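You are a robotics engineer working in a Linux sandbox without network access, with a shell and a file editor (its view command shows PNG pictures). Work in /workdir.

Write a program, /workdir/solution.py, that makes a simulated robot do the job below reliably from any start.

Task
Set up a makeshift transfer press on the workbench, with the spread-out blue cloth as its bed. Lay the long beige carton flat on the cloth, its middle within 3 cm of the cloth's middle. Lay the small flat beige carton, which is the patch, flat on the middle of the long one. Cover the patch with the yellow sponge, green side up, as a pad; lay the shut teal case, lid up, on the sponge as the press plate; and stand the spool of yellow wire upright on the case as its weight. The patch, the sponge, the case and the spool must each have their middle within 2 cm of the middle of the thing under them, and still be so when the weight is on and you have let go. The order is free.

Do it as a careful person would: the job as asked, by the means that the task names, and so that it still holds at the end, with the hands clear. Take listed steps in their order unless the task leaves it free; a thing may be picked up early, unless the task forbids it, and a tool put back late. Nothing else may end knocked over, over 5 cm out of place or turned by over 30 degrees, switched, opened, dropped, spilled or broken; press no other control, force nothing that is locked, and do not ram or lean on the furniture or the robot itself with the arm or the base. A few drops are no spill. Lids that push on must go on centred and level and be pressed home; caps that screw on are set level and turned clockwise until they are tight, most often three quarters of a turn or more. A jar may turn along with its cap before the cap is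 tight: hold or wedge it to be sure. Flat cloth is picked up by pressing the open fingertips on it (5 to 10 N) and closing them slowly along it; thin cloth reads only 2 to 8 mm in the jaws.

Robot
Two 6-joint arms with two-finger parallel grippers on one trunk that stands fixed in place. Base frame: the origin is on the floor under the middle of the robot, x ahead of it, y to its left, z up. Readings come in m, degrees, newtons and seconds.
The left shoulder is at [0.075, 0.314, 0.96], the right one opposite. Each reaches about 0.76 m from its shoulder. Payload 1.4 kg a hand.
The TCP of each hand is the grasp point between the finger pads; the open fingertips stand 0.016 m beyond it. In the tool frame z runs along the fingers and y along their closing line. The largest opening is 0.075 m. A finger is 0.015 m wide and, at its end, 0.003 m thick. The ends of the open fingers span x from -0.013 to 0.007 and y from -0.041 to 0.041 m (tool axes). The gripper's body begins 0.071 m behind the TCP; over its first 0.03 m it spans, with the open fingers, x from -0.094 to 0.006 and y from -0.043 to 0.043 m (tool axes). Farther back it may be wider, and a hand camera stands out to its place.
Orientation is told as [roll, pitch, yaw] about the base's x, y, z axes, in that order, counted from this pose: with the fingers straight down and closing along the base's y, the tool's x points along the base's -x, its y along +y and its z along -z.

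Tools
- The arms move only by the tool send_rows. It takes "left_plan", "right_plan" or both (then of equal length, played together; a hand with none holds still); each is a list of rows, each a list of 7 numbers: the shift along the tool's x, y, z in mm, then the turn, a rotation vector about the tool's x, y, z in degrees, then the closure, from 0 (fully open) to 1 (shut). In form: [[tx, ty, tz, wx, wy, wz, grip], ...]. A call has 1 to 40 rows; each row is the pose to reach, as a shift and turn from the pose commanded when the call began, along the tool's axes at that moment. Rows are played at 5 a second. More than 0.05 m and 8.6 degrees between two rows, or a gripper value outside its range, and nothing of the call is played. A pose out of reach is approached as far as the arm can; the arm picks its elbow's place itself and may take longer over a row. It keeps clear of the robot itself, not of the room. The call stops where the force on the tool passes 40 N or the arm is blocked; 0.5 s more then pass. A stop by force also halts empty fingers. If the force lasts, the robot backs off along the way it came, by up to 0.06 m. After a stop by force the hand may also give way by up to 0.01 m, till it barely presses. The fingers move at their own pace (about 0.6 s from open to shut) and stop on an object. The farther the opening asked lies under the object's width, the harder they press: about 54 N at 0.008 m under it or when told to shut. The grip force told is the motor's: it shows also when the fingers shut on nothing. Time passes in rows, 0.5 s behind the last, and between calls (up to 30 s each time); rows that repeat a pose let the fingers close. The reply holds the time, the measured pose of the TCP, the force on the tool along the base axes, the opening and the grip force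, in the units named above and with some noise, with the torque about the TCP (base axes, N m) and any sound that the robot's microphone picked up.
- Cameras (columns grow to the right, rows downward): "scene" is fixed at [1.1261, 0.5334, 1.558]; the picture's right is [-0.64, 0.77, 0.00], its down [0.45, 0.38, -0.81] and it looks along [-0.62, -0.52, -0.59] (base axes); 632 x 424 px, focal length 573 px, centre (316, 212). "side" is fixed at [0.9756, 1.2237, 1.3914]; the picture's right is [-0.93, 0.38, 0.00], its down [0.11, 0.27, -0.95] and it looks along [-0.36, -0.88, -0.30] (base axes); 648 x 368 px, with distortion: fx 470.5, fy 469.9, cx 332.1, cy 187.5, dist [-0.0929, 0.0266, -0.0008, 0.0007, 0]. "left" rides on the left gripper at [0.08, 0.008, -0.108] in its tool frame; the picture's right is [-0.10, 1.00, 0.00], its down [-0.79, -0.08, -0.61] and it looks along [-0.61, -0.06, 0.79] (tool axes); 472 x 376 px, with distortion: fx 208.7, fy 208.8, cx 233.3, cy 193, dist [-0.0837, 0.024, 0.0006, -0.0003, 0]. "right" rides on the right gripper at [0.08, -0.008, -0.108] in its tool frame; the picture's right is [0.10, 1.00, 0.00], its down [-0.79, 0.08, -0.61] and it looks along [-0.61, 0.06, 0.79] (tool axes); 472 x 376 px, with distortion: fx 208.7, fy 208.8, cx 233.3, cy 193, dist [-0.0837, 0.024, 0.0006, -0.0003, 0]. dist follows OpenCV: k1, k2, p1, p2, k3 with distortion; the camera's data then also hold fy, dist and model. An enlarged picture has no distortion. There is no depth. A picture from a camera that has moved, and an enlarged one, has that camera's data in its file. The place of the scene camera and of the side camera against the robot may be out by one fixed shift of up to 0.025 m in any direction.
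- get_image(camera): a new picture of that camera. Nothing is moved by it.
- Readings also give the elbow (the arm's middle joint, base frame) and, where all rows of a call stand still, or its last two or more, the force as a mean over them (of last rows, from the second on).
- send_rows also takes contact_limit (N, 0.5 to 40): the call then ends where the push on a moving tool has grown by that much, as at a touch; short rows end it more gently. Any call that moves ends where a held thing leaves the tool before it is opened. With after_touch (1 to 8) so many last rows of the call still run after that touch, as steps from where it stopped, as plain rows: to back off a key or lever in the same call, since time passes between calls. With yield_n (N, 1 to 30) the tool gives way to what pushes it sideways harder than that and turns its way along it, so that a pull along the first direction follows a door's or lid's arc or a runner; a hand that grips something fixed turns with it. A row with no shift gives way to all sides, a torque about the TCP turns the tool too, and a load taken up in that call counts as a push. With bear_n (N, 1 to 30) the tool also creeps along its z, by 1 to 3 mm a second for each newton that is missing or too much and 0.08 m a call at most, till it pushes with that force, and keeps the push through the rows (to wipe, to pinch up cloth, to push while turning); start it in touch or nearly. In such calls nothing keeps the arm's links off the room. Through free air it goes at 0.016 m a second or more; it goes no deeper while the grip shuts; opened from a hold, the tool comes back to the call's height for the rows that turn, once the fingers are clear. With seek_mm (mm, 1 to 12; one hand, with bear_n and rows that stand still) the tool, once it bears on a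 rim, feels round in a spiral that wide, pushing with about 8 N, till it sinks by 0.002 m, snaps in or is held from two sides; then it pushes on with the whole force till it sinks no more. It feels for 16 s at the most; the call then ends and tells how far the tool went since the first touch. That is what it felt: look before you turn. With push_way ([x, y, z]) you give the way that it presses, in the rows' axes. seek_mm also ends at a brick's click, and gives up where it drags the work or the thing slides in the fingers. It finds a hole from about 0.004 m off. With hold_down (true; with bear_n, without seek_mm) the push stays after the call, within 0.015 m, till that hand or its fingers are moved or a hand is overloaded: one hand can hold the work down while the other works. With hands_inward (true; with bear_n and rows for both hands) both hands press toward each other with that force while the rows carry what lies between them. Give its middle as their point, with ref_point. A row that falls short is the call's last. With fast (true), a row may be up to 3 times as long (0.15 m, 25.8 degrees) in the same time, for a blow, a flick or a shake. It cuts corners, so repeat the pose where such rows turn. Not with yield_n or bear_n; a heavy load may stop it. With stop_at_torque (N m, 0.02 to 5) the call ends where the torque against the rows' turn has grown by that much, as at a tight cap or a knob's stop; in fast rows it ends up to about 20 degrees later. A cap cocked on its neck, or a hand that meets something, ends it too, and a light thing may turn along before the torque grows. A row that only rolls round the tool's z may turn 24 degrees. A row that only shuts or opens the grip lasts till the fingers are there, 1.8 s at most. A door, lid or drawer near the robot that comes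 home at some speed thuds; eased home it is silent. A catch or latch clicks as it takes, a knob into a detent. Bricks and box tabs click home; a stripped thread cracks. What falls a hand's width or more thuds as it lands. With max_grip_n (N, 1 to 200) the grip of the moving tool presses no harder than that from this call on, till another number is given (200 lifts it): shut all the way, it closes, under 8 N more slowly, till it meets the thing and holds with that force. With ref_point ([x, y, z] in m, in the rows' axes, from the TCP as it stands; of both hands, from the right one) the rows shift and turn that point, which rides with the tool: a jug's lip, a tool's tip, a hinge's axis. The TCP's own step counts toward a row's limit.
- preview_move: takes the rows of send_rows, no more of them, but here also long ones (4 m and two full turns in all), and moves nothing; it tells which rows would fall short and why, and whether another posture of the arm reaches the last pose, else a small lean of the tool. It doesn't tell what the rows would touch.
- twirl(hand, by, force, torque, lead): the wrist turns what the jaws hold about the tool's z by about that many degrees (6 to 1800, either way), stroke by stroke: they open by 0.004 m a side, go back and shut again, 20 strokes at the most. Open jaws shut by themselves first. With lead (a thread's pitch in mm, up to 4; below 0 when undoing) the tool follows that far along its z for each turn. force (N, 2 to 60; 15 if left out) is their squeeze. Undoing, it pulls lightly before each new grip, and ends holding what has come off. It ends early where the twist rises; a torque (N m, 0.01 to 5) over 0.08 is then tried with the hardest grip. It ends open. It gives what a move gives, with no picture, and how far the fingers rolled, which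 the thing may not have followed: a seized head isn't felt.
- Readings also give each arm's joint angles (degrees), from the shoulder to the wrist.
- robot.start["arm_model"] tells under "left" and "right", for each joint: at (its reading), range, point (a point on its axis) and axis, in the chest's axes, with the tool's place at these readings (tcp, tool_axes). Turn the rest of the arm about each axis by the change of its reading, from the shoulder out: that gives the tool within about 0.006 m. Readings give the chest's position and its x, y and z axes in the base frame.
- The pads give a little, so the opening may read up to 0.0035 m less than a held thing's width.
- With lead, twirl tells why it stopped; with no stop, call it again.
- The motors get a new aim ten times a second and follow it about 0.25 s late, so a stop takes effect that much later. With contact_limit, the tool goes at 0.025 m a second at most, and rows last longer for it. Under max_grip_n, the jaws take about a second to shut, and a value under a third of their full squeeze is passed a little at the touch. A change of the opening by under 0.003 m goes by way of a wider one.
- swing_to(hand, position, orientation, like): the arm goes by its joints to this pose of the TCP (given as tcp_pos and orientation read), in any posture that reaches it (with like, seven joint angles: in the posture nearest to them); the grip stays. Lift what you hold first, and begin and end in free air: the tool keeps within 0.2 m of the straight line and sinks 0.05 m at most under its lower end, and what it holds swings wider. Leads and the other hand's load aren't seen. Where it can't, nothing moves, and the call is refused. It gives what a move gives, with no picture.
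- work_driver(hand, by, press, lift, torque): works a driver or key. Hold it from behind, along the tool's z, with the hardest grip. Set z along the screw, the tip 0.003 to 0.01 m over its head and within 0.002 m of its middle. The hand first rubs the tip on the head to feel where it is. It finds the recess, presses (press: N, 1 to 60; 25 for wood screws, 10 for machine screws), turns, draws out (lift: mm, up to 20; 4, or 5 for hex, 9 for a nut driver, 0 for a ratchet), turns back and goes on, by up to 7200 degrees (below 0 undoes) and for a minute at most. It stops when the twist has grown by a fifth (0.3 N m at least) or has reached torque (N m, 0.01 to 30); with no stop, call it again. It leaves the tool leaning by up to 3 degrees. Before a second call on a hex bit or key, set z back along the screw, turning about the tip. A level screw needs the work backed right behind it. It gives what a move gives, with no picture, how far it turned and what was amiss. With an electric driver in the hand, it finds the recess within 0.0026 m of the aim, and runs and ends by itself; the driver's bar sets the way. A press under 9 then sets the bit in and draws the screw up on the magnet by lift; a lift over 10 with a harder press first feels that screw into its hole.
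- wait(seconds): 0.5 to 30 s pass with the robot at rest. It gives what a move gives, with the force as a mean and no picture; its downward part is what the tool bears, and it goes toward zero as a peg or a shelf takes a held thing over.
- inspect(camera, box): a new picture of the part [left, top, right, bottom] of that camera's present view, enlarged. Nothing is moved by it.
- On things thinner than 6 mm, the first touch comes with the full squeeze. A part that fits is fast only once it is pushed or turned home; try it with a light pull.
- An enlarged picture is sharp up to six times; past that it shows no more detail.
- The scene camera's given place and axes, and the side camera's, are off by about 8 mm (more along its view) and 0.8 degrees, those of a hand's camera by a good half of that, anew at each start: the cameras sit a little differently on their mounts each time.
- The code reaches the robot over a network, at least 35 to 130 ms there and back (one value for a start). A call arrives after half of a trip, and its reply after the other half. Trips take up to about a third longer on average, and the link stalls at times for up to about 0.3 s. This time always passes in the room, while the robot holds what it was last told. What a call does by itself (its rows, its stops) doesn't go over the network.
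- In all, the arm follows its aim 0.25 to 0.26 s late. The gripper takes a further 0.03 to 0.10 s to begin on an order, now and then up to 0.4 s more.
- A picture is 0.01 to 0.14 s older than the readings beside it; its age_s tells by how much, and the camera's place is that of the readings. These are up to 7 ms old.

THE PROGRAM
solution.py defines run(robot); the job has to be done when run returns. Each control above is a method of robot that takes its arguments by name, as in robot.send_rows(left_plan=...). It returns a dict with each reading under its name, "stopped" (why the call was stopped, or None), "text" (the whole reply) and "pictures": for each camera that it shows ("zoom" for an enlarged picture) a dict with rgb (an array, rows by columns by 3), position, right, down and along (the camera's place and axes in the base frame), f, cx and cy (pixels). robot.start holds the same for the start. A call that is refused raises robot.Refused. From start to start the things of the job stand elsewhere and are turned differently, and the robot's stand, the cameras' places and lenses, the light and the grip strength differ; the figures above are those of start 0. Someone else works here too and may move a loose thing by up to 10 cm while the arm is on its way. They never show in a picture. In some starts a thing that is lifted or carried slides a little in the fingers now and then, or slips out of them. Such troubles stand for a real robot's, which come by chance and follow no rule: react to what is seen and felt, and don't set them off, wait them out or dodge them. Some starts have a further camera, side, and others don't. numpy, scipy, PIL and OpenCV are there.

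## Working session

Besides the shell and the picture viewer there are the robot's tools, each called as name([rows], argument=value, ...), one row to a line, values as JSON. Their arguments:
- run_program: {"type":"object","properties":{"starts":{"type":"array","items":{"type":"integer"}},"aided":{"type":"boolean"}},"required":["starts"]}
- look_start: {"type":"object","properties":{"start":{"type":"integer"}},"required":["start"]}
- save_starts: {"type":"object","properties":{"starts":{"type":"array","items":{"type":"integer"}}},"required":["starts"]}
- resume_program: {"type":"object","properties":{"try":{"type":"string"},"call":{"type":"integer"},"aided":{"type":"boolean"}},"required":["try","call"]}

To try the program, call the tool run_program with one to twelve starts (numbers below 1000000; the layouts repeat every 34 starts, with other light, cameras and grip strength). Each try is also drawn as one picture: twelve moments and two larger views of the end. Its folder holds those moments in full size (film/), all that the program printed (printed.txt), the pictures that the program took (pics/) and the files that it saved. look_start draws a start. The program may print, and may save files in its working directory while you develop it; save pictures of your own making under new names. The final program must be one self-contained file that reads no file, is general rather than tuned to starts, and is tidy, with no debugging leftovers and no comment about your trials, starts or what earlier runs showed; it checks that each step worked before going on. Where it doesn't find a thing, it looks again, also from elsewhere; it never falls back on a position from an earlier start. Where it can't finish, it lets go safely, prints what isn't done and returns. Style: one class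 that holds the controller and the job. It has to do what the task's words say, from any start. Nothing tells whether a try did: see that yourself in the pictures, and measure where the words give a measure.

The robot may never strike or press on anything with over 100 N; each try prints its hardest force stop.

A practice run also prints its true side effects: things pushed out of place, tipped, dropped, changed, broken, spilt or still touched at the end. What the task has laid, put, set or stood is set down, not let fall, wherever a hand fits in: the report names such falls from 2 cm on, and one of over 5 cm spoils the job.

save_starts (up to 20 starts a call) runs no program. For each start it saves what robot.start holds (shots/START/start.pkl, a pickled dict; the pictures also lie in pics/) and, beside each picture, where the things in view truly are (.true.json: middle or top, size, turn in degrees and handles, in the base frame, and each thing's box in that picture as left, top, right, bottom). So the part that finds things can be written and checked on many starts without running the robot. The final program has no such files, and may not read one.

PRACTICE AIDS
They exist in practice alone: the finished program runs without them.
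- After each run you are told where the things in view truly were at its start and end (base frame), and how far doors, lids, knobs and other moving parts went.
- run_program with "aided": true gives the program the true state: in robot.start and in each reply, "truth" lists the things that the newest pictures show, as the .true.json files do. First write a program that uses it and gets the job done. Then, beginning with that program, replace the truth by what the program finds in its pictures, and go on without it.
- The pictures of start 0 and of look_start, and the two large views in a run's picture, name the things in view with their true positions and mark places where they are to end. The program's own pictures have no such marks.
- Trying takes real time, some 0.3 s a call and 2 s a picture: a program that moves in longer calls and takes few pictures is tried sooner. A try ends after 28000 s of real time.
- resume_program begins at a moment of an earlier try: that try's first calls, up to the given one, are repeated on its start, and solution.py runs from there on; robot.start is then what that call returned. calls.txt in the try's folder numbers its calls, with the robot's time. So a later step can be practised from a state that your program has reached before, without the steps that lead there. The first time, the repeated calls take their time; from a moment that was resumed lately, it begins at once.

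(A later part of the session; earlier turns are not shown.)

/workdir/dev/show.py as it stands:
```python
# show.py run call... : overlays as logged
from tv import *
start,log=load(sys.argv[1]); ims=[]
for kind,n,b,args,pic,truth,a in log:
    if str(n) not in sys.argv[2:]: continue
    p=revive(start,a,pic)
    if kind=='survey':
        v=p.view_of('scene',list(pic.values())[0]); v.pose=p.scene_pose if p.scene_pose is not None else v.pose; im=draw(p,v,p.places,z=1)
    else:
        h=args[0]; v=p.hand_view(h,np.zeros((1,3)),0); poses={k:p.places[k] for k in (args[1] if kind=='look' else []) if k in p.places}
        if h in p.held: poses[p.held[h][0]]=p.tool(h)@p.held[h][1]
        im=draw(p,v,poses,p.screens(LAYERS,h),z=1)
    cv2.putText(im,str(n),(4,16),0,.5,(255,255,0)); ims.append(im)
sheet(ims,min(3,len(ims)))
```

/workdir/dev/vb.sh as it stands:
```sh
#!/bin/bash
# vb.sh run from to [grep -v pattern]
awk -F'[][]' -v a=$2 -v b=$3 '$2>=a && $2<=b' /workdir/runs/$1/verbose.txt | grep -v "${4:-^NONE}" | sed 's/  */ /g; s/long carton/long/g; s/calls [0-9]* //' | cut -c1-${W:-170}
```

run_program(starts=[49,50,6,11,13,17,19,23,24,27,31,33], aided=true)

```text
start 49: the program ran to its end; ended at 357 s after 216 calls; force stops 0; side effects: none; picture: runs/032_start49/film.png
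truly, at the start (base frame, m): test leads carton middle [0.806, 0.189, 0.908], turned 90.0 degrees; microfibre cloth middle [0.524, -0.069, 0.903], its own corners [[0.704, -0.224, 0.903], [0.677, 0.099, 0.904], [0.355, 0.079, 0.903], [0.381, -0.243, 0.905]], 100% lying open; bits carton middle [0.57, 0.187, 0.906], turned -77.0 degrees; sponge middle [0.445, -0.384, 0.916]; teal bit case middle [0.497, 0.155, 0.908], turned 90.0 degrees; small yellow wire spool middle [0.647, -0.394, 0.92], turned -23.0 degrees; bit case lid middle [0.497, 0.155, 0.921], turned 90.0 degrees
truly, at the end (base frame, m): test leads carton middle [0.527, -0.06, 0.913], turned 58.0 degrees; microfibre cloth middle [0.524, -0.069, 0.903], its own corners [[0.704, -0.224, 0.903], [0.677, 0.099, 0.904], [0.355, 0.079, 0.903], [0.381, -0.243, 0.905]], 100% lying open; bits carton middle [0.528, -0.061, 0.927], turned -125.0 degrees; sponge middle [0.529, -0.059, 0.948]; teal bit case middle [0.531, -0.06, 0.972], turned 56.0 degrees; small yellow wire spool middle [0.531, -0.057, 1.01], turned 45.0 degrees; bit case lid middle [0.531, -0.06, 0.985], turned 56.0 degrees
truly, parts that move: right steel bench drawer slides from 0 (shut) to 415 (open) mm: 0 at the start, 0 to 0 on the way, 0 at the end
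Looking again: the patch slipped out of the fingers
Looking again: the patch slipped out of the fingers
The press is set up.

start 50: the program ran to its end; ended at 290 s after 186 calls; force stops 0; side effects: none; picture: runs/032_start50/film.png
truly, at the start (base frame, m): test leads carton middle [0.646, 0.146, 0.908], turned 90.0 degrees; microfibre cloth middle [0.474, -0.069, 0.903], its own corners [[0.654, -0.224, 0.903], [0.627, 0.099, 0.904], [0.305, 0.079, 0.903], [0.331, -0.243, 0.905]], 100% lying open; bits carton middle [0.507, 0.185, 0.906], turned 156.0 degrees; sponge middle [0.495, -0.405, 0.916]; teal bit case middle [0.39, 0.155, 0.908], turned 90.0 degrees; small yellow wire spool middle [0.467, -0.283, 0.92], turned 125.0 degrees; bit case lid middle [0.39, 0.155, 0.921], turned 90.0 degrees; right steel bench drawer middle [0.721, 0.016, 0.778], slid to 0.0 (shut 0.0, open 0.415)
truly, at the end (base frame, m): test leads carton middle [0.474, -0.063, 0.913], turned 51.0 degrees; microfibre cloth middle [0.474, -0.069, 0.903], its own corners [[0.654, -0.224, 0.903], [0.627, 0.099, 0.904], [0.305, 0.079, 0.903], [0.331, -0.243, 0.905]], 100% lying open; bits carton middle [0.473, -0.062, 0.927], turned 141.0 degrees; sponge middle [0.473, -0.063, 0.949]; teal bit case middle [0.473, -0.062, 0.972], turned 51.0 degrees; small yellow wire spool middle [0.476, -0.058, 1.01], turned 153.0 degrees; bit case lid middle [0.473, -0.062, 0.985], turned 51.0 degrees
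truly, parts that move: right steel bench drawer slides from 0 (shut) to 415 (open) mm: 0 at the start, 0 to 0 on the way, 0 at the end
The press is set up.

start 6: the program ran to its end; ended at 266 s after 171 calls; force stops 0; side effects: none; picture: runs/032_start6/film.png
truly, at the start (base frame, m): test leads carton middle [0.708, 0.165, 0.908], turned 90.0 degrees; microfibre cloth middle [0.474, -0.069, 0.903], its own corners [[0.654, -0.224, 0.903], [0.627, 0.099, 0.904], [0.305, 0.079, 0.903], [0.331, -0.243, 0.905]], 100% lying open; bits carton middle [0.692, 0.084, 0.906], turned 98.0 degrees; sponge middle [0.568, -0.377, 0.916]; teal bit case middle [0.49, 0.155, 0.908], turned 90.0 degrees; small yellow wire spool middle [0.706, -0.321, 0.92], turned -97.0 degrees; bit case lid middle [0.49, 0.155, 0.921], turned 90.0 degrees
truly, at the end (base frame, m): test leads carton middle [0.479, -0.067, 0.913], turned 48.0 degrees; microfibre cloth middle [0.474, -0.069, 0.903], its own corners [[0.654, -0.224, 0.903], [0.627, 0.099, 0.904], [0.305, 0.079, 0.903], [0.331, -0.243, 0.905]], 100% lying open; bits carton middle [0.478, -0.067, 0.927], turned 48.0 degrees; sponge middle [0.481, -0.069, 0.948]; teal bit case middle [0.478, -0.072, 0.972], turned 48.0 degrees; small yellow wire spool middle [0.478, -0.066, 1.01], turned -68.0 degrees; bit case lid middle [0.478, -0.072, 0.985], turned 48.0 degrees
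truly, parts that move: right steel bench drawer slides from 0 (shut) to 415 (open) mm: 0 at the start, 0 to 0 on the way, 0 at the end
The press is set up.

start 11: the program ran to its end; ended at 248 s after 153 calls; force stops 0; side effects: none; picture: runs/032_start11/film.png
truly, at the start (base frame, m): test leads carton middle [0.668, 0.135, 0.908], turned 90.0 degrees; microfibre cloth middle [0.474, -0.069, 0.903], its own corners [[0.654, -0.224, 0.903], [0.627, 0.099, 0.904], [0.305, 0.079, 0.903], [0.331, -0.243, 0.905]], 100% lying open; bits carton middle [0.536, 0.132, 0.906], turned 45.0 degrees; sponge middle [0.414, -0.314, 0.916]; teal bit case middle [0.453, 0.155, 0.908], turned 90.0 degrees; small yellow wire spool middle [0.75, -0.354, 0.92], turned -23.0 degrees; bit case lid middle [0.453, 0.155, 0.921], turned 90.0 degrees
truly, at the end (base frame, m): test leads carton middle [0.479, -0.064, 0.913], turned 47.0 degrees; microfibre cloth middle [0.475, -0.069, 0.903], its own corners [[0.654, -0.224, 0.903], [0.627, 0.099, 0.904], [0.305, 0.079, 0.903], [0.331, -0.243, 0.905]], 100% lying open; bits carton middle [0.478, -0.065, 0.927], turned 47.0 degrees; sponge middle [0.476, -0.065, 0.948]; teal bit case middle [0.479, -0.069, 0.972], turned 47.0 degrees; small yellow wire spool middle [0.477, -0.064, 1.01], turned 8.0 degrees; bit case lid middle [0.479, -0.069, 0.985], turned 47.0 degrees
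truly, parts that move: right steel bench drawer slides from 0 (shut) to 415 (open) mm: 0 at the start, 0 to 0 on the way, 0 at the end
The press is set up.

start 13: the program ran to its end; ended at 274 s after 168 calls; force stops 0; side effects: none; picture: runs/032_start13/film.png
truly, at the start (base frame, m): test leads carton middle [0.694, 0.196, 0.908], turned 90.0 degrees; microfibre cloth middle [0.574, -0.069, 0.903], its own corners [[0.754, -0.224, 0.903], [0.727, 0.099, 0.904], [0.405, 0.079, 0.903], [0.431, -0.243, 0.905]], 100% lying open; bits carton middle [0.572, 0.138, 0.906], turned 141.0 degrees; sponge middle [0.51, -0.316, 0.916]; teal bit case middle [0.484, 0.155, 0.908], turned 90.0 degrees; small yellow wire spool middle [0.708, -0.325, 0.92], turned -30.0 degrees; bit case lid middle [0.484, 0.155, 0.921], turned 90.0 degrees
truly, at the end (base frame, m): test leads carton middle [0.582, -0.066, 0.913], turned 59.0 degrees; microfibre cloth middle [0.574, -0.069, 0.903], its own corners [[0.754, -0.224, 0.903], [0.727, 0.099, 0.904], [0.405, 0.079, 0.903], [0.431, -0.243, 0.905]], 100% lying open; bits carton middle [0.581, -0.067, 0.927], turned 147.0 degrees; sponge middle [0.584, -0.065, 0.949]; teal bit case middle [0.582, -0.07, 0.972], turned 110.0 degrees; small yellow wire spool middle [0.582, -0.064, 1.01], turned -10.0 degrees; bit case lid middle [0.582, -0.07, 0.985], turned 110.0 degrees
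truly, parts that move: right steel bench drawer slides from 0 (shut) to 415 (open) mm: 0 at the start, 0 to 0 on the way, 0 at the end
The press is set up.

start 17: the program ran to its end; ended at 274 s after 175 calls; force stops 0; side effects: none; picture: runs/032_start17/film.png
truly, at the start (base frame, m): test leads carton middle [0.705, 0.19, 0.908], turned 90.0 degrees; microfibre cloth middle [0.574, -0.069, 0.903], its own corners [[0.754, -0.224, 0.903], [0.727, 0.099, 0.904], [0.405, 0.079, 0.903], [0.431, -0.243, 0.905]], 100% lying open; bits carton middle [0.551, 0.149, 0.906], turned -137.0 degrees; sponge middle [0.611, -0.372, 0.916]; teal bit case middle [0.478, 0.155, 0.908], turned 90.0 degrees; small yellow wire spool middle [0.737, -0.387, 0.92], turned 163.0 degrees; bit case lid middle [0.478, 0.155, 0.921], turned 90.0 degrees
truly, at the end (base frame, m): test leads carton middle [0.584, -0.063, 0.913], turned 58.0 degrees; microfibre cloth middle [0.574, -0.069, 0.903], its own corners [[0.754, -0.224, 0.903], [0.727, 0.099, 0.904], [0.405, 0.079, 0.903], [0.431, -0.243, 0.905]], 100% lying open; bits carton middle [0.58, -0.063, 0.927], turned -125.0 degrees; sponge middle [0.582, -0.061, 0.948]; teal bit case middle [0.584, -0.064, 0.972], turned 55.0 degrees; small yellow wire spool middle [0.583, -0.062, 1.01], turned -153.0 degrees; bit case lid middle [0.584, -0.064, 0.985], turned 55.0 degrees
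truly, parts that move: right steel bench drawer slides from 0 (shut) to 415 (open) mm: 0 at the start, 0 to 0 on the way, 0 at the end
The press is set up.

start 19: the program ran to its end; ended at 252 s after 163 calls; force stops 0; side effects: none; picture: runs/032_start19/film.png
truly, at the start (base frame, m): test leads carton middle [0.666, 0.141, 0.908], turned 90.0 degrees; microfibre cloth middle [0.474, -0.069, 0.903], its own corners [[0.654, -0.224, 0.903], [0.627, 0.099, 0.904], [0.305, 0.079, 0.903], [0.331, -0.243, 0.905]], 100% lying open; bits carton middle [0.405, 0.188, 0.906], turned -169.0 degrees; sponge middle [0.447, -0.352, 0.916]; teal bit case middle [0.325, 0.155, 0.908], turned 90.0 degrees; small yellow wire spool middle [0.601, -0.306, 0.92], turned 120.0 degrees; bit case lid middle [0.325, 0.155, 0.921], turned 90.0 degrees; insulating tape middle [0.855, -0.161, 0.909], turned 90.0 degrees; pliers middle [0.781, 0.014, 0.908], turned 120.0 degrees
truly, at the end (base frame, m): test leads carton middle [0.478, -0.069, 0.913], turned 47.0 degrees; microfibre cloth middle [0.474, -0.069, 0.903], its own corners [[0.654, -0.224, 0.903], [0.627, 0.099, 0.904], [0.305, 0.079, 0.903], [0.331, -0.243, 0.905]], 100% lying open; bits carton middle [0.476, -0.069, 0.927], turned 137.0 degrees; sponge middle [0.479, -0.068, 0.948]; teal bit case middle [0.478, -0.07, 0.972], turned 47.0 degrees; small yellow wire spool middle [0.479, -0.066, 1.01], turned 155.0 degrees; bit case lid middle [0.478, -0.07, 0.985], turned 47.0 degrees
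truly, parts that move: right steel bench drawer slides from 0 (shut) to 415 (open) mm: 0 at the start, 0 to 0 on the way, 0 at the end
The press is set up.

start 23: the program ran to its end; ended at 291 s after 193 calls; force stops 0; side effects: none; picture: runs/032_start23/film.png
truly, at the start (base frame, m): test leads carton middle [0.708, 0.135, 0.908], turned 90.0 degrees; microfibre cloth middle [0.524, -0.069, 0.903], its own corners [[0.704, -0.224, 0.903], [0.677, 0.099, 0.904], [0.355, 0.079, 0.903], [0.381, -0.243, 0.905]], 100% lying open; bits carton middle [0.556, 0.163, 0.906], turned -31.0 degrees; sponge middle [0.513, -0.35, 0.916]; teal bit case middle [0.478, 0.155, 0.908], turned 90.0 degrees; small yellow wire spool middle [0.635, -0.337, 0.92], turned 89.0 degrees; bit case lid middle [0.478, 0.155, 0.921], turned 90.0 degrees
truly, at the end (base frame, m): test leads carton middle [0.523, -0.07, 0.913], turned 50.0 degrees; microfibre cloth middle [0.524, -0.069, 0.903], its own corners [[0.704, -0.224, 0.903], [0.677, 0.099, 0.904], [0.355, 0.079, 0.903], [0.381, -0.243, 0.905]], 100% lying open; bits carton middle [0.523, -0.069, 0.927], turned -63.0 degrees; sponge middle [0.524, -0.068, 0.948]; teal bit case middle [0.521, -0.071, 0.972], turned 51.0 degrees; small yellow wire spool middle [0.525, -0.067, 1.01], turned 123.0 degrees; bit case lid middle [0.522, -0.071, 0.985], turned 51.0 degrees
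truly, parts that move: right steel bench drawer slides from 0 (shut) to 415 (open) mm: 0 at the start, 0 to 0 on the way, 0 at the end
The press is set up.

start 24: the program ran to its end; ended at 274 s after 180 calls; force stops 0; side effects: none; picture: runs/032_start24/film.png
truly, at the start (base frame, m): test leads carton middle [0.7, 0.16, 0.908], turned 90.0 degrees; microfibre cloth middle [0.474, -0.069, 0.903], its own corners [[0.654, -0.224, 0.903], [0.627, 0.099, 0.904], [0.305, 0.079, 0.903], [0.331, -0.243, 0.905]], 100% lying open; bits carton middle [0.578, 0.175, 0.906], turned 84.0 degrees; sponge middle [0.602, -0.373, 0.916]; teal bit case middle [0.452, 0.155, 0.908], turned 90.0 degrees; small yellow wire spool middle [0.724, -0.291, 0.92], turned 164.0 degrees; bit case lid middle [0.452, 0.155, 0.921], turned 90.0 degrees
truly, at the end (base frame, m): test leads carton middle [0.478, -0.073, 0.913], turned 47.0 degrees; microfibre cloth middle [0.475, -0.072, 0.903], its own corners [[0.655, -0.225, 0.903], [0.628, 0.095, 0.904], [0.307, 0.076, 0.903], [0.335, -0.245, 0.905]], 100% lying open; bits carton middle [0.479, -0.073, 0.927], turned 47.0 degrees; sponge middle [0.481, -0.073, 0.949]; teal bit case middle [0.48, -0.073, 0.972], turned 47.0 degrees; small yellow wire spool middle [0.479, -0.072, 1.01], turned -164.0 degrees; bit case lid middle [0.48, -0.072, 0.985], turned 47.0 degrees
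truly, parts that move: right steel bench drawer slides from 0 (shut) to 415 (open) mm: 0 at the start, 0 to 0 on the way, 0 at the end
Looking again: the patch is not where it was
The press is set up.

start 27: the program ran to its end; ended at 331 s after 199 calls; force stops 0; side effects: none; picture: runs/032_start27/film.png
truly, at the start (base frame, m): test leads carton middle [0.71, 0.146, 0.908], turned 90.0 degrees; microfibre cloth middle [0.524, -0.069, 0.903], its own corners [[0.704, -0.224, 0.903], [0.677, 0.099, 0.904], [0.355, 0.079, 0.903], [0.381, -0.243, 0.905]], 100% lying open; bits carton middle [0.539, 0.142, 0.906], turned 2.0 degrees; sponge middle [0.464, -0.389, 0.916]; teal bit case middle [0.467, 0.155, 0.908], turned 90.0 degrees; small yellow wire spool middle [0.652, -0.348, 0.92], turned 60.0 degrees; bit case lid middle [0.467, 0.155, 0.921], turned 90.0 degrees
truly, at the end (base frame, m): test leads carton middle [0.522, -0.07, 0.913], turned 54.0 degrees; microfibre cloth middle [0.524, -0.069, 0.903], its own corners [[0.704, -0.224, 0.903], [0.677, 0.099, 0.904], [0.355, 0.079, 0.903], [0.381, -0.243, 0.905]], 100% lying open; bits carton middle [0.521, -0.069, 0.927], turned -36.0 degrees; sponge middle [0.526, -0.068, 0.948]; teal bit case middle [0.522, -0.068, 0.972], turned 54.0 degrees; small yellow wire spool middle [0.528, -0.064, 1.01], turned 83.0 degrees; bit case lid middle [0.522, -0.068, 0.985], turned 54.0 degrees
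truly, parts that move: right steel bench drawer slides from 0 (shut) to 415 (open) mm: 0 at the start, 0 to 0 on the way, 0 at the end
Looking again: the patch is not where it was
Looking again: the case slipped out of the fingers
The press is set up.

start 31: the program ran to its end; ended at 304 s after 192 calls; force stops 0; side effects: none; picture: runs/032_start31/film.png
truly, at the start (base frame, m): test leads carton middle [0.735, 0.156, 0.908], turned 90.0 degrees; microfibre cloth middle [0.474, -0.069, 0.903], its own corners [[0.654, -0.224, 0.903], [0.627, 0.099, 0.904], [0.305, 0.079, 0.903], [0.331, -0.243, 0.905]], 100% lying open; bits carton middle [0.5, 0.131, 0.906], turned -86.0 degrees; sponge middle [0.504, -0.364, 0.916]; teal bit case middle [0.416, 0.155, 0.908], turned 90.0 degrees; small yellow wire spool middle [0.725, -0.258, 0.92], turned -58.0 degrees; bit case lid middle [0.416, 0.155, 0.921], turned 90.0 degrees
truly, at the end (base frame, m): test leads carton middle [0.48, -0.066, 0.913], turned 53.0 degrees; microfibre cloth middle [0.475, -0.068, 0.903], its own corners [[0.653, -0.223, 0.903], [0.629, 0.099, 0.904], [0.308, 0.081, 0.903], [0.331, -0.242, 0.906]], 100% lying open; bits carton middle [0.479, -0.065, 0.927], turned -129.0 degrees; sponge middle [0.477, -0.06, 0.948]; teal bit case middle [0.47, -0.058, 0.972], turned 49.0 degrees; small yellow wire spool middle [0.474, -0.06, 1.01], turned -31.0 degrees; bit case lid middle [0.47, -0.058, 0.985], turned 49.0 degrees
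truly, parts that move: right steel bench drawer slides from 0 (shut) to 415 (open) mm: 0 at the start, 0 to 0 on the way, 0 at the end
The press is set up.

start 33: the program ran to its end; ended at 338 s after 215 calls; force stops 0; side effects: none; picture: runs/032_start33/film.png
truly, at the start (base frame, m): test leads carton middle [0.732, 0.135, 0.908], turned 90.0 degrees; microfibre cloth middle [0.474, -0.069, 0.903], its own corners [[0.654, -0.224, 0.903], [0.627, 0.099, 0.904], [0.305, 0.079, 0.903], [0.331, -0.243, 0.905]], 100% lying open; bits carton middle [0.564, 0.131, 0.906], turned 52.0 degrees; sponge middle [0.609, -0.389, 0.916]; teal bit case middle [0.486, 0.155, 0.908], turned 90.0 degrees; small yellow wire spool middle [0.75, -0.253, 0.92], turned 157.0 degrees; bit case lid middle [0.486, 0.155, 0.921], turned 90.0 degrees; right steel bench drawer middle [0.721, 0.016, 0.778], slid to 0.0 (shut 0.0, open 0.415)
truly, at the end (base frame, m): test leads carton middle [0.48, -0.062, 0.913], turned 52.0 degrees; microfibre cloth middle [0.474, -0.069, 0.903], its own corners [[0.654, -0.224, 0.903], [0.627, 0.099, 0.904], [0.305, 0.079, 0.903], [0.331, -0.243, 0.905]], 100% lying open; bits carton middle [0.478, -0.062, 0.927], turned 32.0 degrees; sponge middle [0.478, -0.061, 0.948]; teal bit case middle [0.477, -0.065, 0.972], turned 49.0 degrees; small yellow wire spool middle [0.475, -0.064, 1.01], turned -180.0 degrees; bit case lid middle [0.477, -0.065, 0.985], turned 49.0 degrees
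truly, parts that move: right steel bench drawer slides from 0 (shut) to 415 (open) mm: 0 at the start, 0 to 0 on the way, 0 at the end
The press is set up.
```

```bash
cd /workdir/dev; cp -r src src_old3; for r in 24 27 49; do n=$(grep -m1 "RAISED" ../runs/032_start$r/verbose.txt | sed 's/^\[\([0-9]*\)\].*/\1/'); echo "--- $r"; W=150 ./vb.sh 032_start$r $((n-9)) $((n+12)) "spool \[\|sponge \[\|case \[" | head -32; done
```

```text
--- 24
[47] survey [453.6 -71. ] [0.475, -0.072, 0.903] ['long']
[47] patch [553.5 178.5 900. ] y-6 t0.0 TRUE [578. 175. 906.] y174 t0
[47] long [456. -72.3 906. ] y-42 t0.0 TRUE [479. -73. 913.] y137 t0
[47] == move ['patch'] clock 72.0 real 185
[47] == pick ['patch'] clock 72.0 real 185
[47] grip left (0.0, 10) 0.0746 0.0
[48] travel left [525. 185.6 999.4] y166 t38.0 miss [ 1.9 -2.6 2.5] slack 59 F [2.4, 1.1, 1.9] gap 0.0746
[50] look left True err [-30.3 2.8 10. ] [-1.5 -2.3 1.3] {'patch': 0.94}
[50] patch [553.5 178.5 900. ] y-6 t0.0 TRUE [578. 175. 906.] y174 t0
[51] glide left [542.1 181.3 942. ] y166 t38.0 miss [-2.4 1.8 -0.3] slack 69 F [0.4, 0.9, 0.8] gap 0.0746
[53] look left False err [-30.3 2.8 10. ] [-1.5 -2.3 1.3] {'patch': 0.05}
[53] patch [553.5 178.5 900. ] y-6 t0.0 TRUE [648. 168. 906.] y170 t0
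[53] pick RAISED Setback('the patch is not where it was')
[53] move RAISED Setback('the patch is not where it was')
[54] travel left [ 340. 300.5 1080. ] y-180 t28.0 miss [-0.7 0.6 -0.5] slack 33 F [-0.6, -1.0, -1.7] gap 0.0746
[60] survey [453.9 -71. ] [0.475, -0.072, 0.903] ['long']
[60] long [456. -72.3 906. ] y-42 t0.0 TRUE [479. -73. 913.] y137 t0
[60] patch [625.1 170.7 900. ] y170 t0.0 TRUE [648. 168. 906.] y170 t0
[60] == move ['patch'] clock 85.4 real 213
[60] == pick ['patch'] clock 85.4 real 213
[60] grip left (0.0, 10) 0.0746 0.2
[61] travel left [594.6 180.7 999.1] y162 t42.0 miss [-0.6 1.8 -0.4] slack 13 F [-2.3, 1.1, -1.0] gap 0.0746
[63] look left True err [-30.5 3.7 10.1] [-1.6 -2.2 1.4] {'patch': 0.93}
[63] patch [625.1 170.7 900. ] y170 t0.0 TRUE [648. 168. 906.] y170 t0
[64] glide left [612.8 174.7 942. ] y162 t42.0 miss [ 1.9 -1.3 2. ] slack 21 F [1.7, 0.8, 2.2] gap 0.0746
--- 27
[12] travel left [ 373.2 67.5 1000. ] y143 t24.0 miss [ 0.8 0.4 -2.6] slack 58 F [3.7, -4.4, 0.6] gap 0.075
[14] calib left [-3.2 -6.2 5.5] {'scene': array([ 0.1, -0.2, 5.1]), 'right': array([ 0.1, -0.2, 5.3]), 'left': array([ 0.1, -0.2, 5.2]), 'side': array
[14] grip left (0.0, 10) 0.075 0.1
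[15] travel left [542.3 148.9 999.8] y-179 t32.0 miss [-0.2 0.3 4.5] slack 34 F [1.1, -0.2, 0.7] gap 0.075
[17] look left True err [22.6 2.8 6.3] [ 0.6 -0.7 -0.4] {'patch': 1.0}
[17] patch [567.4 149.5 900. ] y91 t0.0 TRUE [539. 142. 906.] y92 t0
[19] glide left [557.6 149.3 942. ] y-179 t32.0 miss [ 0.6 -0.1 1.3] slack 68 F [-2.1, 1.5, -2.1] gap 0.075
[21] look left False err [22.6 2.8 6.3] [ 0.6 -0.7 -0.4] {'patch': 0.17}
[21] patch [567.4 149.5 900. ] y91 t0.0 TRUE [596. 179. 906.] y83 t0
[21] pick RAISED Setback('the patch is not where it was')
[21] move RAISED Setback('the patch is not where it was')
[21] move RAISED Setback('the patch is not where it was')
[22] travel left [ 340. 301.2 1080. ] y-180 t28.0 miss [-2.6 0.4 0.4] slack 31 F [1.4, -1.3, -0.6] gap 0.075
[23] survey [550.5 -64.1] [0.524, -0.069, 0.903] []
[23] long [738.8 151.7 900. ] y-1 t0.0 TRUE [710. 146. 908.] y180 t0
[23] patch [624.5 186.1 900. ] y83 t0.0 TRUE [596. 179. 906.] y83 t0
[23] == move ['long'] clock 36.1 real 56
[23] == pick ['long'] clock 36.1 real 56
[23] grip left (0.0, 10) 0.075 0.1
[24] travel left [672.4 152.6 998.8] y179 t49.0 miss [ 1.1 -0.6 0.7] slack 18 F [-8.6, 2.9, -3.4] gap 0.075
[26] look left True err [24. 7. 3.4] [ 1.3 -0.8 -1.2] {'long': 0.94}
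[26] long [738.8 151.7 900. ] y-0 t0.0 TRUE [710. 146. 908.] y180 t0
[27] glide left [692.4 151.9 946. ] y180 t49.0 miss [-0.3 -0.3 -0.5] slack 19 F [-1.5, 1.3, 0.7] gap 0.075
[29] look left True err [24.7 8.3 2.3] [ 1.6 -0.7 -1.5] {'long': 0.99}
[29] long [738.8 151.7 900. ] y-0 t0.0 TRUE [710. 146. 908.] y180 t0
[31] glide left [702.6 151.8 918.8] y180 t49.0 miss [ 0.6 0.3 -2. ] slack 18 F [2.0, -0.3, 1.2] gap 0.075
[32] grip left (1.0, 30) 0.0489 30.2
[33] glide left [703.7 152.4 951.8] y179 t49.2 miss [-5.6 1.7 -9.9] slack 7 F [-7.3, 2.6, -3.0] gap 0.0489
[33] == put ['left', True] clock 58.1 real 98
--- 49
[58] look left True err [-20.1 30.3 -2.8] [1.1 2.1 1.7] {'patch': 0.91}
[58] patch [555.8 212. 900. ] y11 t0.0 TRUE [570. 187. 906.] y13 t0
[59] glide left [542.9 211.3 942. ] y-177 t42.0 miss [ 0.1 0.9 -0.9] slack 101 F [-0.6, -0.3, 1.7] gap 0.0751
[61] look left True err [-18.2 26.4 -5.4] [0.9 1.7 1.9] {'patch': 0.93}
[61] patch [555.8 212. 900. ] y12 t0.0 TRUE [570. 187. 906.] y13 t0
[62] glide left [550.5 211.7 919.1] y-176 t42.0 miss [0.9 0.3 1.4] slack 105 F [0.5, -0.8, 0.6] gap 0.0751
[63] grip left (1.0, 15) 0.0294 12.0
[64] glide left [552.2 211.8 953.8] y-177 t42.4 miss [-1.6 0.7 -3.9] slack 90 F [-0.5, -0.5, -2.2] gap 0.0303
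[64] == put ['left', True] clock 124.5 real 217
[65] !! send_rows stopped in row 3 (left hand): the held thing left the tool; the commanded pose is now the measured one ['clock: 125.7', "left joints
[66] travel RAISED Setback('the patch slipped out of the fingers')
[66] put RAISED Setback('the patch slipped out of the fingers')
[66] move RAISED Setback('the patch slipped out of the fingers')
[67] grip left (0.0,) 0.0751 0.0
[68] glide left [ 550. 211.3 1026.2] y-177 t41.8 miss [-0.3 0.6 -0.2] slack 50 F [-9.4, 2.4, -4.6] gap 0.0751
[69] travel left [ 339.3 319.6 1080. ] y-176 t28.0 miss [ 0.5 -0.5 0.1] slack 34 F [2.5, -1.1, 2.6] gap 0.0751
[71] survey [506.2 -46.4] [0.524, -0.069, 0.903] ['long']
[71] long [511.5 -37. 906. ] y-32 t0.0 TRUE [527. -60. 913.] y149 t0
[71] patch [556.8 210.9 900. ] y10 t0.0 TRUE [571. 186. 906.] y10 t0
[71] == move ['patch'] clock 133.8 real 233
[71] == pick ['patch'] clock 133.8 real 233
[71] grip left (0.0, 10) 0.0751 0.0
[72] travel left [524.8 209.6 999.1] y-178 t42.0 miss [-0.1 1. 0.7] slack 86 F [-4.7, 2.7, -2.8] gap 0.0751
[74] look left True err [-20. 29.2 -2.7] [0.7 2.2 2. ] {'patch': 0.92}
[74] patch [556.8 210.9 900. ] y8 t0.0 TRUE [571. 186. 906.] y10 t0
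[75] glide left [543.8 211. 942. ] y180 t42.0 miss [-0.2 -0.2 0.9] slack 104 F [-0.4, -0.5, 2.3] gap 0.0751
[77] look left True err [-16.1 26.7 -6.5] [0.8 1.7 2. ] {'patch': 0.92}
[77] patch [556.8 210.9 900. ] y8 t0.0 TRUE [571. 186. 906.] y10 t0
[78] glide left [551.5 210.9 919.1] y-180 t42.0 miss [-0.2 -0.2 0.1] slack 108 F [-0.8, -0.6, 1.7] gap 0.0751
```

```bash
cd /workdir/dev; W=150 ./vb.sh 032_start49 79 108 "spool \[\|sponge \[\|case \[\|long \[\|RAISED" | head -50; grep -h "grip.*(1.0, \(15\|7\|25\|30\|35\))" ../runs/032*/verbose.txt | awk '{k=$5; g[k]=g[k]" "$6"/"$7} END{for(k in g) print k, g[k]}'
```

```text
[79] grip left (1.0, 15) 0.0296 12.4
[80] !! send_rows stopped in row 5 (left hand): the held thing left the tool; the commanded pose is now the measured one ['clock: 151.9', "left joints
[82] grip left (0.0,) 0.0749 0.1
[83] glide left [ 550.6 210.6 1010.4] y180 t41.5 miss [0.1 0.4 1.6] slack 61 F [-7.5, 1.3, -2.9] gap 0.0749
[84] travel left [ 339.3 319.6 1080. ] y-176 t28.0 miss [ 0.3 -0.6 -2.3] slack 34 F [2.5, -1.1, 1.8] gap 0.0749
[90] survey [506.7 -46.3] [0.524, -0.069, 0.903] ['long']
[90] long [511.5 -37. 906. ] y-32 t0.0 TRUE [527. -60. 913.] y149 t0
[90] patch [556.6 211.7 900. ] y-1 t0.0 TRUE [571. 187. 906.] y0 t0
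[90] == move ['patch'] clock 160.0 real 276
[90] == pick ['patch'] clock 160.0 real 276
[90] grip left (0.0, 10) 0.0749 0.1
[91] travel left [524.6 212. 999.1] y179 t42.0 miss [-0.7 0.9 0.4] slack 90 F [-5.6, 2.0, -1.6] gap 0.0749
[93] look left True err [-20.4 29.3 -3.7] [0.9 2. 1.9] {'patch': 0.92}
[93] patch [556.6 211.7 900. ] y-2 t0.0 TRUE [571. 187. 906.] y0 t0
[94] glide left [543.7 212.2 942. ] y178 t42.0 miss [ 0.5 -0.9 1.2] slack 104 F [-1.7, -0.3, 2.0] gap 0.0749
[96] look left True err [-16.6 26.3 -6.6] [1.1 1.5 1.7] {'patch': 0.97}
[96] patch [556.6 211.7 900. ] y-2 t0.0 TRUE [571. 187. 906.] y0 t0
[97] glide left [551.4 211.8 919.1] y178 t42.0 miss [ 0.1 0.1 -0.1] slack 108 F [0.2, -1.1, 2.4] gap 0.0749
[98] grip left (1.0, 15) 0.0294 12.7
[99] glide left [552.1 212.4 952.5] y178 t42.5 miss [-1. 0.9 -4.6] slack 94 F [-0.1, 0.3, -3.4] gap 0.0294
[99] == put ['left', True] clock 178.4 real 300
[100] travel left [546.5 30.5 976. ] y143 t42.5 miss [-1.4 -0.4 5.5] slack 31 F [-5.7, 3.3, -2.2] gap 0.0294
[102] look left True err [-12.4 28.8 -7.8] [1.3 2.5 1.5] {'long': 0.89}
[102] long [511.5 -37. 906. ] y-34 t0.0 TRUE [527. -60. 913.] y149 t0
[102] held patch 0.81 [ 8.9 -0.1 18.5] [553.9 28.8 960.6] y-36 t0.5 TRUE [566. 8. 967.] y-34 t0
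[103] travel left [506.9 -33.4 971.6] y143 t42.5 miss [-0.3 0.3 -7.5] slack 36 F [5.1, -4.0, 0.7] gap 0.0294
[104] glide left [506.9 -33.4 955.6] y143 t42.5 miss [ 1. -0.2 1.1] slack 43 F [10.3, -8.0, 1.0] gap 0.0294
[106] look left True err [-15.6 31.3 -9.8] [1.2 2. 1.6] {'long': 0.92}
[106] long [511.5 -37. 906. ] y-34 t0.0 TRUE [527. -60. 913.] y149 t0
[106] held patch 0.72 [ 9.3 -0.1 17.8] [508.5 -34.5 935.1] y-37 t0.7 TRUE [524. -57. 941.] y-34 t1
[108] glide left [507.5 -33.9 949.4] y143 t42.5 miss [ 0.5 -0.4 0.5] slack 38 F [-6.3, 5.8, -2.6] gap 0.0294
15)  0.0291/12.5 0.0415/13.9 0.0293/14.1 0.0414/12.4 0.0415/11.0 0.0294/11.7 0.0297/13.6 0.0415/12.9 0.0296/11.0 0.0293/12.3 0.0415/12.7 0.0294/12.0 0.0296/12.4 0.0294/12.7 0.0411/14.7 0.0295/12.7
7)  0.0538/4.4 0.0519/5.2 0.0538/4.7 0.0538/5.1 0.0519/5.3 0.0538/4.0 0.0542/3.7 0.0521/5.0 0.0537/4.7 0.0537/4.1 0.0497/4.5 0.0525/5.0
25)  0.0497/23.2 0.0499/21.3 0.0496/23.2 0.0499/22.8 0.0494/24.8 0.0496/21.2 0.0497/25.9 0.0498/23.9 0.0495/22.7 0.0494/23.4 0.0498/24.7 0.0496/24.0 0.0496/23.0 0.0495/22.5
30)  0.0486/28.0 0.0495/27.7 0.0497/28.5 0.049/29.0 0.0491/25.7 0.0488/31.2 0.0489/30.2 0.05/29.5 0.0497/30.0 0.0502/28.0 0.0486/28.8 0.0489/29.9
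35)  0.0543/32.7 0.0551/33.7 0.0553/34.7 0.0547/34.7 0.0549/30.1 0.0535/31.6 0.0553/33.6 0.0548/32.1 0.0551/30.8 0.0537/31.7 0.0544/34.3 0.0551/33.4
```

```bash
cd /workdir/dev; grep "==" ../runs/032_start31/verbose.txt | grep -v "pick\|put" | cut -c1-60 | tr '\n' ';'; echo; n=$(grep -m1 "== pick \['case" ../runs/032_start31/verbose.txt | sed 's/^\[\([0-9]*\)\].*/\1/'); W=140 ./vb.sh 032_start31 $((n+8)) $((n+30)) "spool \[\|long \[\|patch \[" | head -50; grep "==" ../runs/032_start23/verbose.txt | grep -v "pick\|put" | cut -c1-60 | tr '\n' ';'; echo;  grep "==" ../runs/032_start33/verbose.txt | grep -v "pick\|put" | cut -c1-60 | tr '\n' ';'
```

```text
[7] == move ['long carton'] clock 8.9 real 14;[41] == move ['patch'] clock 68.7 real 126;[69] == move ['sponge'] clock 113.6 real 237;[109] == move ['case'] clock 172.4 real 416;[135] == move ['case'] clock 214.5 real 509;[162] == move ['spool'] clock 256.2 real 602;
[117] grip left (1.0, 25) 0.0495 22.7
[118] glide left [403.6 146.6 953.9] y178 t45.9 miss [-0.5 1. 0.2] slack 127 F [-1.7, 0.7, -3.0] gap 0.0495
[118] == put ['left', True] clock 188.3 real 442
[119] travel left [ 513.3 -2.1 1021.6] y138 t46.2 miss [ 0.1 -1.7 1.9] slack 48 F [-2.1, 1.3, -0.5] gap 0.0495
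[121] look left True err [-0.5 -4.5 1.2] [ 1.7 0.3 -2.1] {'long': 0.8, 'patch': 0.02, 'sponge': 1.0}
[121] long [481.4 -74.1 906. ] y-37 t0.0 TRUE [480. -66. 913.] y143 t0
[121] sponge [478. -68.4 933.9] y30 t0.7 TRUE [478. -60. 949.] y90 tNone
[121] held case 0.79 [ 1.9 2.4 32.6] [544.2 -11.5 999.1] y-41 t0.7 TRUE [ 525. 8. 1011.] y142 t1
[122] travel left [ 459.2 -57.5 1019.9] y138 t46.2 miss [ 0.2 0.8 -4.1] slack 66 F [4.8, -3.3, 2.2] gap 0.0495
[123] glide left [ 459.2 -57.5 1003.9] y138 t46.2 miss [ 0.2 -0.7 1.3] slack 75 F [3.9, -3.0, 2.3] gap 0.0495
[125] look left True err [-3.9 -4. -0.5] [ 1.5 -0.2 -1.8] {'long': 0.93, 'patch': 0.13, 'sponge': 0.74}
[125] long [481.1 -74.2 906. ] y-38 t0.0 TRUE [480. -66. 913.] y143 t0
[125] sponge [479.2 -69.3 933.5] y31 t1.1 TRUE [478. -60. 949.] y90 tNone
[125] held case 0.78 [ 1.6 3.2 33.8] [475.9 -71. 979.2] y-42 t1.0 TRUE [458. -52. 992.] y141 t2
[127] glide left [457.9 -57.4 998.1] y138 t46.2 miss [-0.8 -0.2 0.4] slack 74 F [-3.9, 3.0, -0.8] gap 0.0495
[128] glide left [457.9 -57.4 988.1] y138 t46.2 miss [ 0.6 -0.3 -1.6] slack 79 F [-0.1, -0.8, 2.0] gap 0.0495
[129] grip left (0.0,) 0.075 0.0
[130] glide left [ 442.4 -43.5 1045.7] y138 t46.3 miss [ 2.1 -0.7 -1.5] slack 64 F [-0.5, 0.8, -2.5] gap 0.075
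[132] look left True err [-3.8 -6.7 0.5] [ 1.4 0.1 -1.7] {'long': 1.0, 'patch': 0.03, 'sponge': 0.26, 'case': 0.54}
[132] long [481.2 -73.8 906. ] y-38 t0.0 TRUE [480. -66. 913.] y143 t0
[132] sponge [479.5 -69.6 933.9] y30 t0.5 TRUE [478. -61. 949.] y90 tNone
[132] case [461.3 -62.9 965.6] y-42 t0.4 TRUE [459. -54. 972.] y140 t1
[133] travel left [ 340. 298.6 1080. ] y180 t28.0 miss [-2.5 0.8 -0.3] slack 33 F [3.7, -1.3, 4.3] gap 0.075
[135] survey [475.7 -74.8] [0.475, -0.068, 0.903] ['long', 'patch', 'sponge', 'case']
[135] long [481.5 -74.2 906. ] y-36 t0.0 TRUE [480. -66. 913.] y143 t0
[135] sponge [478.9 -69.1 934.3] y33 t0.4 TRUE [478. -61. 949.] y90 tNone
[135] case [459.7 -63. 966.2] y-39 t1.4 TRUE [459. -54. 972.] y140 t1
[135] == move ['case'] clock 214.5 real 509
[135] == pick ['case'] clock 214.5 real 509
[135] grip left (0.0, 10) 0.075 0.0
[136] travel left [ 433.5 -43.5 1068.2] y140 t42.6 miss [ 1.8 -2.5 2.1] slack 41 F [0.0, -0.1, -1.2] gap 0.075
[138] look left True err [-2.7 -5.3 1.2] [ 1.5 0.1 -1.8] {'long': 1.0, 'patch': 0.01, 'sponge': 0.32, 'case': 0.58}
[138] long [481.6 -73.8 906. ] y-37 t0.0 TRUE [480. -66. 913.] y143 t0
[138] sponge [478.5 -69.5 933.9] y30 t0.2 TRUE [478. -61. 949.] y90 tNone
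[138] case [460.4 -62.5 966. ] y-41 t0.3 TRUE [459. -54. 972.] y140 t1
[10] == move ['long carton'] clock 9.2 real 19;[41] == move ['patch'] clock 62.5 real 127;[72] == move ['patch'] clock 112.4 real 223;[110] == move ['sponge'] clock 166.0 real 324;[135] == move ['case'] clock 204.7 real 456;[162] == move ['spool'] clock 246.2 real 551;
[10] == move ['long carton'] clock 10.0 real 20;[50] == move ['patch'] clock 77.3 real 147;[75] == move ['patch'] clock 118.5 real 234;[118] == move ['sponge'] clock 175.3 real 348;[118] == slide ['sponge'] clock 175.3 real 348;[132] == move ['sponge'] clock 206.3 real 422;[162] == move ['case'] clock 251.2 real 566;[187] == move ['spool'] clock 290.0 real 648;
```

```bash
cd /workdir/dev; W=140 ./vb.sh 032_start31 112 117 "spool \[\|long \[\|patch \["; W=140 ./vb.sh 032_start23 50 72 "spool \[\|case \[\|sponge \[\|glide\|travel";  W=140 ./vb.sh 032_start33 55 75 "spool \[\|case \[\|sponge \[\|glide\|travel"; python show.py 032_start31 121 125 132
```

```text
[112] look left True err [-13.6 -7.5 2.2] [ 1.5 -0.5 -1.8] {'case': 1.0}
[112] case [409.3 146. 900. ] y-2 t0.0 TRUE [416. 155. 908.] y180 t0
[113] glide left [390.7 146.7 956. ] y178 t46.0 miss [-0.6 0.3 -0.7] slack 121 F [0.9, -3.1, 1.8] gap 0.075
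[115] look left True err [-13.1 -9.3 1.3] [ 1.6 -0.4 -2. ] {'case': 1.0}
[115] case [409.3 146. 900. ] y-2 t0.0 TRUE [416. 155. 908.] y180 t0
[116] glide left [403.5 146.2 920.1] y178 t46.0 miss [0.2 0.4 0. ] slack 107 F [-0.4, -1.0, 1.6] gap 0.075
[117] grip left (1.0, 25) 0.0495 22.7
[52] grip left (1.0, 15) 0.0415 11.0
[54] == put ['left', True] clock 84.6 real 163
[57] look left True err [-10.9 17.1 3.4] [-0.9 0.3 1. ] {'long': 0.98}
[57] long [516.7 -57.3 906. ] y-38 t0.0 TRUE [523. -70. 913.] y140 t0
[57] held patch 0.58 [11.8 0.3 14.6] [556. 9.6 957.7] y52 t1.2 TRUE [556. 1. 963.] y52 t1
[62] look left True err [-9.7 12.4 0.8] [-0.9 0.2 0.9] {'long': 0.68}
[62] long [516.7 -57.3 906. ] y-38 t0.0 TRUE [523. -70. 913.] y140 t0
[62] held patch 0.79 [12.8 0.3 12.8] [516.9 -61. 935.4] y52 t0.3 TRUE [517. -68. 942.] y51 t1
[66] grip left (0.0,) 0.0744 0.1
[69] look left True err [-6.6 8.7 0.7] [-0.4 0.8 0.4] {'long': 0.99, 'patch': 0.69}
[69] long [517.2 -57.7 906. ] y-38 t0.0 TRUE [523. -70. 913.] y140 t0
[69] patch [512.9 -53.7 922.4] y53 t1.2 TRUE [516. -65. 927.] y51 t0
[72] survey [519.4 -55.5] [0.524, -0.069, 0.903] ['long', 'patch']
[72] long [516.8 -57.2 906. ] y-40 t0.0 TRUE [523. -70. 913.] y140 t0
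[72] patch [509.8 -52. 922. ] y51 t0.3 TRUE [516. -65. 927.] y51 t0
[72] == move ['patch'] clock 112.4 real 223
[72] == pick ['patch'] clock 112.4 real 223
[72] grip right (0.0,) 0.075 0.1
[56] look left True err [-7.7 18.9 1.4] [-1.6 1. 1.7] {'patch': 0.92}
[56] patch [558.4 146.9 900. ] y142 t0.0 TRUE [564. 131. 906.] y142 t0
[58] grip left (1.0, 15) 0.0293 12.3
[59] == put ['left', True] clock 95.3 real 185
[62] look left True err [-8.9 18.6 1.1] [-1.7 0.9 1.9] {'long': 0.84}
[62] long [471.9 -45.5 906. ] y-38 t0.0 TRUE [480. -62. 913.] y142 t0
[62] held patch 0.81 [ 7.5 -0.1 19. ] [519.9 12.8 957. ] y140 t0.4 TRUE [525. -2. 962.] y140 t0
[66] look left True err [-8.7 16.7 -2.7] [-1.5 2.9 1.6] {'long': 0.89}
[66] long [471.9 -45.5 906. ] y-38 t0.0 TRUE [480. -62. 913.] y142 t0
[66] held patch 0.88 [ 7.8 -0.3 18.3] [469.3 -45.4 932.1] y140 t2.2 TRUE [475. -60. 940.] y140 t0
[69] grip left (0.0,) 0.0751 0.0
[72] look left True err [-6.8 14.5 -1.2] [-1.6 1.1 1.7] {'long': 1.0, 'patch': 0.58}
[72] long [472. -45.7 906. ] y-37 t0.0 TRUE [480. -62. 913.] y142 t0
[72] patch [467.6 -40.1 922.4] y-130 t0.5 TRUE [478. -60. 927.] y139 t0
[75] survey [467.2 -51.1] [0.474, -0.069, 0.903] ['long', 'patch']
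[75] long [471.9 -45.5 906. ] y-38 t0.0 TRUE [480. -62. 913.] y142 t0
[75] patch [467.9 -37.8 921.9] y-130 t0.6 TRUE [478. -60. 927.] y139 t0
[75] == move ['patch'] clock 118.5 real 234
[75] == pick ['patch'] clock 118.5 real 234
[75] grip right (0.0,) 0.0747 0.0
```

View /workdir/dev/v.png

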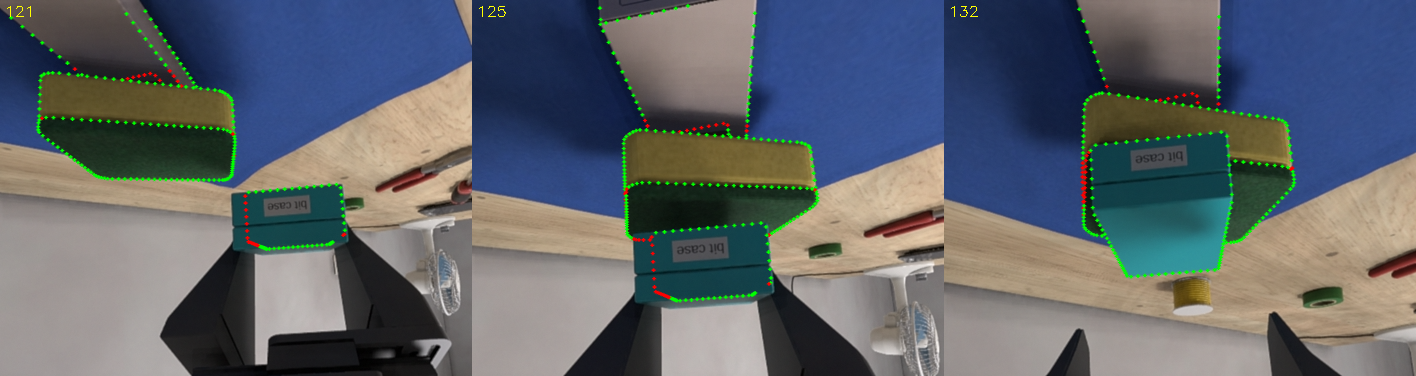

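```bash
cd /workdir/dev; cat tv.py; cat t14.py; cat offs.py | head -30
```

```text
import pickle,sys,glob,time,copy,numpy as np
np.set_printoptions(precision=2,suppress=True,linewidth=200)
from main import *
TN={LONG:'test leads carton',PATCH:'bits carton',SPONGE:'sponge',CASE:'teal bit case',SPOOL:'small yellow wire spool'}
def true_poses(truth):
    T={t['name']:t for t in truth}; B={}
    for k,n in TN.items():
        if n not in T: continue
        t=T[n]; c=np.array(t['centre'],float)
        if k==SPONGE:
            C=np.array(t['corners']); e=max((C[1]-C[0],C[2]-C[1]),key=lambda e:np.hypot(*e[:2])); yaw=heading(e); c[2]-=.016
        else: yaw=t['yaw']+90; c[2]=t['foot_top_z'][0]
        B[k]=frame(c,turn('z',yaw))
    return B
def draw(p,view,poses,screens=(),z=2):
    im=cv2.resize(view.rgb.astype(np.uint8),None,fx=z,fy=z,interpolation=cv2.INTER_CUBIC)
    for n,T in poses.items():
        oth=[(q,poses[o]) for o in poses if o!=n for q in PARTS[o]]
        for e in p.edges(view,n,T,[*screens,*oth]):
            nr,off,st=p.find_edges(view,e,.001); px=p.project(view,e.points)[0]
            for a,s,o in zip(px,st,off): cv2.circle(im,tuple(int(round(((v+.5)*z-.5)*8)) for v in a),10,(0,255,0) if s>.25 else (255,0,0),-1,cv2.LINE_AA,3)
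    return im
def sheet(ims,cols,out='/workdir/dev/v.png'):
    h=max(i.shape[0] for i in ims); w=max(i.shape[1] for i in ims); M=np.zeros((h*((len(ims)+cols-1)//cols),w*cols,3),np.uint8)
    for k,i in enumerate(ims): M[k//cols*h:k//cols*h+i.shape[0],k%cols*w:k%cols*w+i.shape[1]]=i
    cv2.imwrite(out,M[...,::-1])
class Replay:
    class Refused(Exception): pass
    def __init__(s,start): s.start=start; s.pic=None
    def get_image(s,**k): return {'pictures':s.pic}
    def inspect(s,camera,box):
        if 'zoom' in s.pic: return {'pictures':s.pic}
        q=dict(s.pic[camera]); z=q['rgb'].shape[1]/(box[2]-box[0]); q['rgb']=cv2.resize(q['rgb'][box[1]:box[3],box[0]:box[2]],None,fx=z,fy=z,interpolation=cv2.INTER_CUBIC)
        q['f']*=z; q['cx']=(q['cx']-box[0])*z; q['cy']=(q['cy']-box[1])*z; return {'pictures':{'zoom':q}}
def load(run):
    start,log=pickle.load(open(f'/workdir/runs/{run}/log.pkl','rb')); return start,log
def revive(start,state,pic):
    r=Replay(start); p=TransferPress(r); p.__dict__.update(copy.deepcopy(state)); r.pic=pic; p.settle=lambda h: None; return p
# replay logged looks with the present code; errors of offsets against the long carton/patch (mm)
from tv import *
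np.set_printoptions(precision=0)
errs=[]; M=[]; _j=TransferPress.judge; S=[]
def j(p,*a): r=_j(p,*a); S.append((len(r.poses),round(float(r.score),2))); return r
TransferPress.judge=j
for run in sorted(sum((glob.glob('/workdir/runs/'+a+'*') for a in sys.argv[1:]),[])):
    start,log=pickle.load(open(run+'/log.pkl','rb'))
    for kind,n,b,args,pic,truth,a in log:
        if kind!='look' or not truth: continue
        p=revive(start,b,pic); h,names=args[:2]; t=time.time(); S.clear()
        try: r=p.look(*args)
        except Setback as e: r=str(e)
        t=time.time()-t; c=lambda k: np.array(truth[TN[k]]['centre'][:2]); o=''
        def offs(q):
            T={k:q.places[k] for k in names[1:] if k in q.places}; T.update({'H'+k:q.tool(h)@t for _,(k,t) in q.held.items()})
            return {k:((t[:2,3]-q.places[names[0]][:2,3])-(c(k.lstrip('H'))-c(names[0])))*1000 for k,t in T.items()} if names and names[0] in q.places else {}
        new,old=offs(p),offs(revive(start,a,pic))
        for k in new:
            errs.append((np.linalg.norm(new[k]),np.linalg.norm(old.get(k,0))))
            if max(errs[-1])>4.5: o+=f' {k} new{new[k]} old{old.get(k)}'
        if len(S)==4: M.append(round(S[3][1]-max(s for _,s in S[:3]),2))
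        if len(S)>2 and S[2][1]>max(S[0][1],S[1][1])+.03: o+=f' top {S}'
        if 'start34' in run and n>150: continue
        if o or (names and (isinstance(r,str) or not r and not b['held'])) or t>12: print(run[-11:],n,names[-1:],r,f'{t:.0f}s',o,flush=True)
print(len(errs),np.percentile(errs,[50,90,99],axis=0).round(1).tolist())
print('no-patch margins',sorted(M)[::-1])
# estimated and true offsets from the patch (mm), per look at the pile
from tv import *
np.set_printoptions(precision=0)
for run in sorted(sum((glob.glob('/workdir/runs/'+a+'*') for a in sys.argv[1:]),[])):
    start,log=pickle.load(open(run+'/log.pkl','rb')); print(run[-11:])
    for kind,n,b,args,pic,truth,a in log:
        if not truth or PATCH not in a['pile'] or (kind=='look' and PATCH not in args[1]): continue
        p=revive(start,a,pic); c=lambda k: np.array(truth[TN[k]]['centre'][:2]); P=a['places'][PATCH][:2,3]; o=f'  {n} {kind[:4]} '
        T={k:a['places'][k] for k in a['pile'] if k!=PATCH}; T.update({'H'+k:p.tool(h)@t for h,(k,t) in a['held'].items()})
        for k,t in T.items(): e=(t[:2,3]-P)*1000; r=(c(k.lstrip('H'))-c(PATCH))*1000; o+=f'{k[:4]} {r} e{e-r} '.replace('.','').replace('[ ','[')
        print(' '.join(o.split()))
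```

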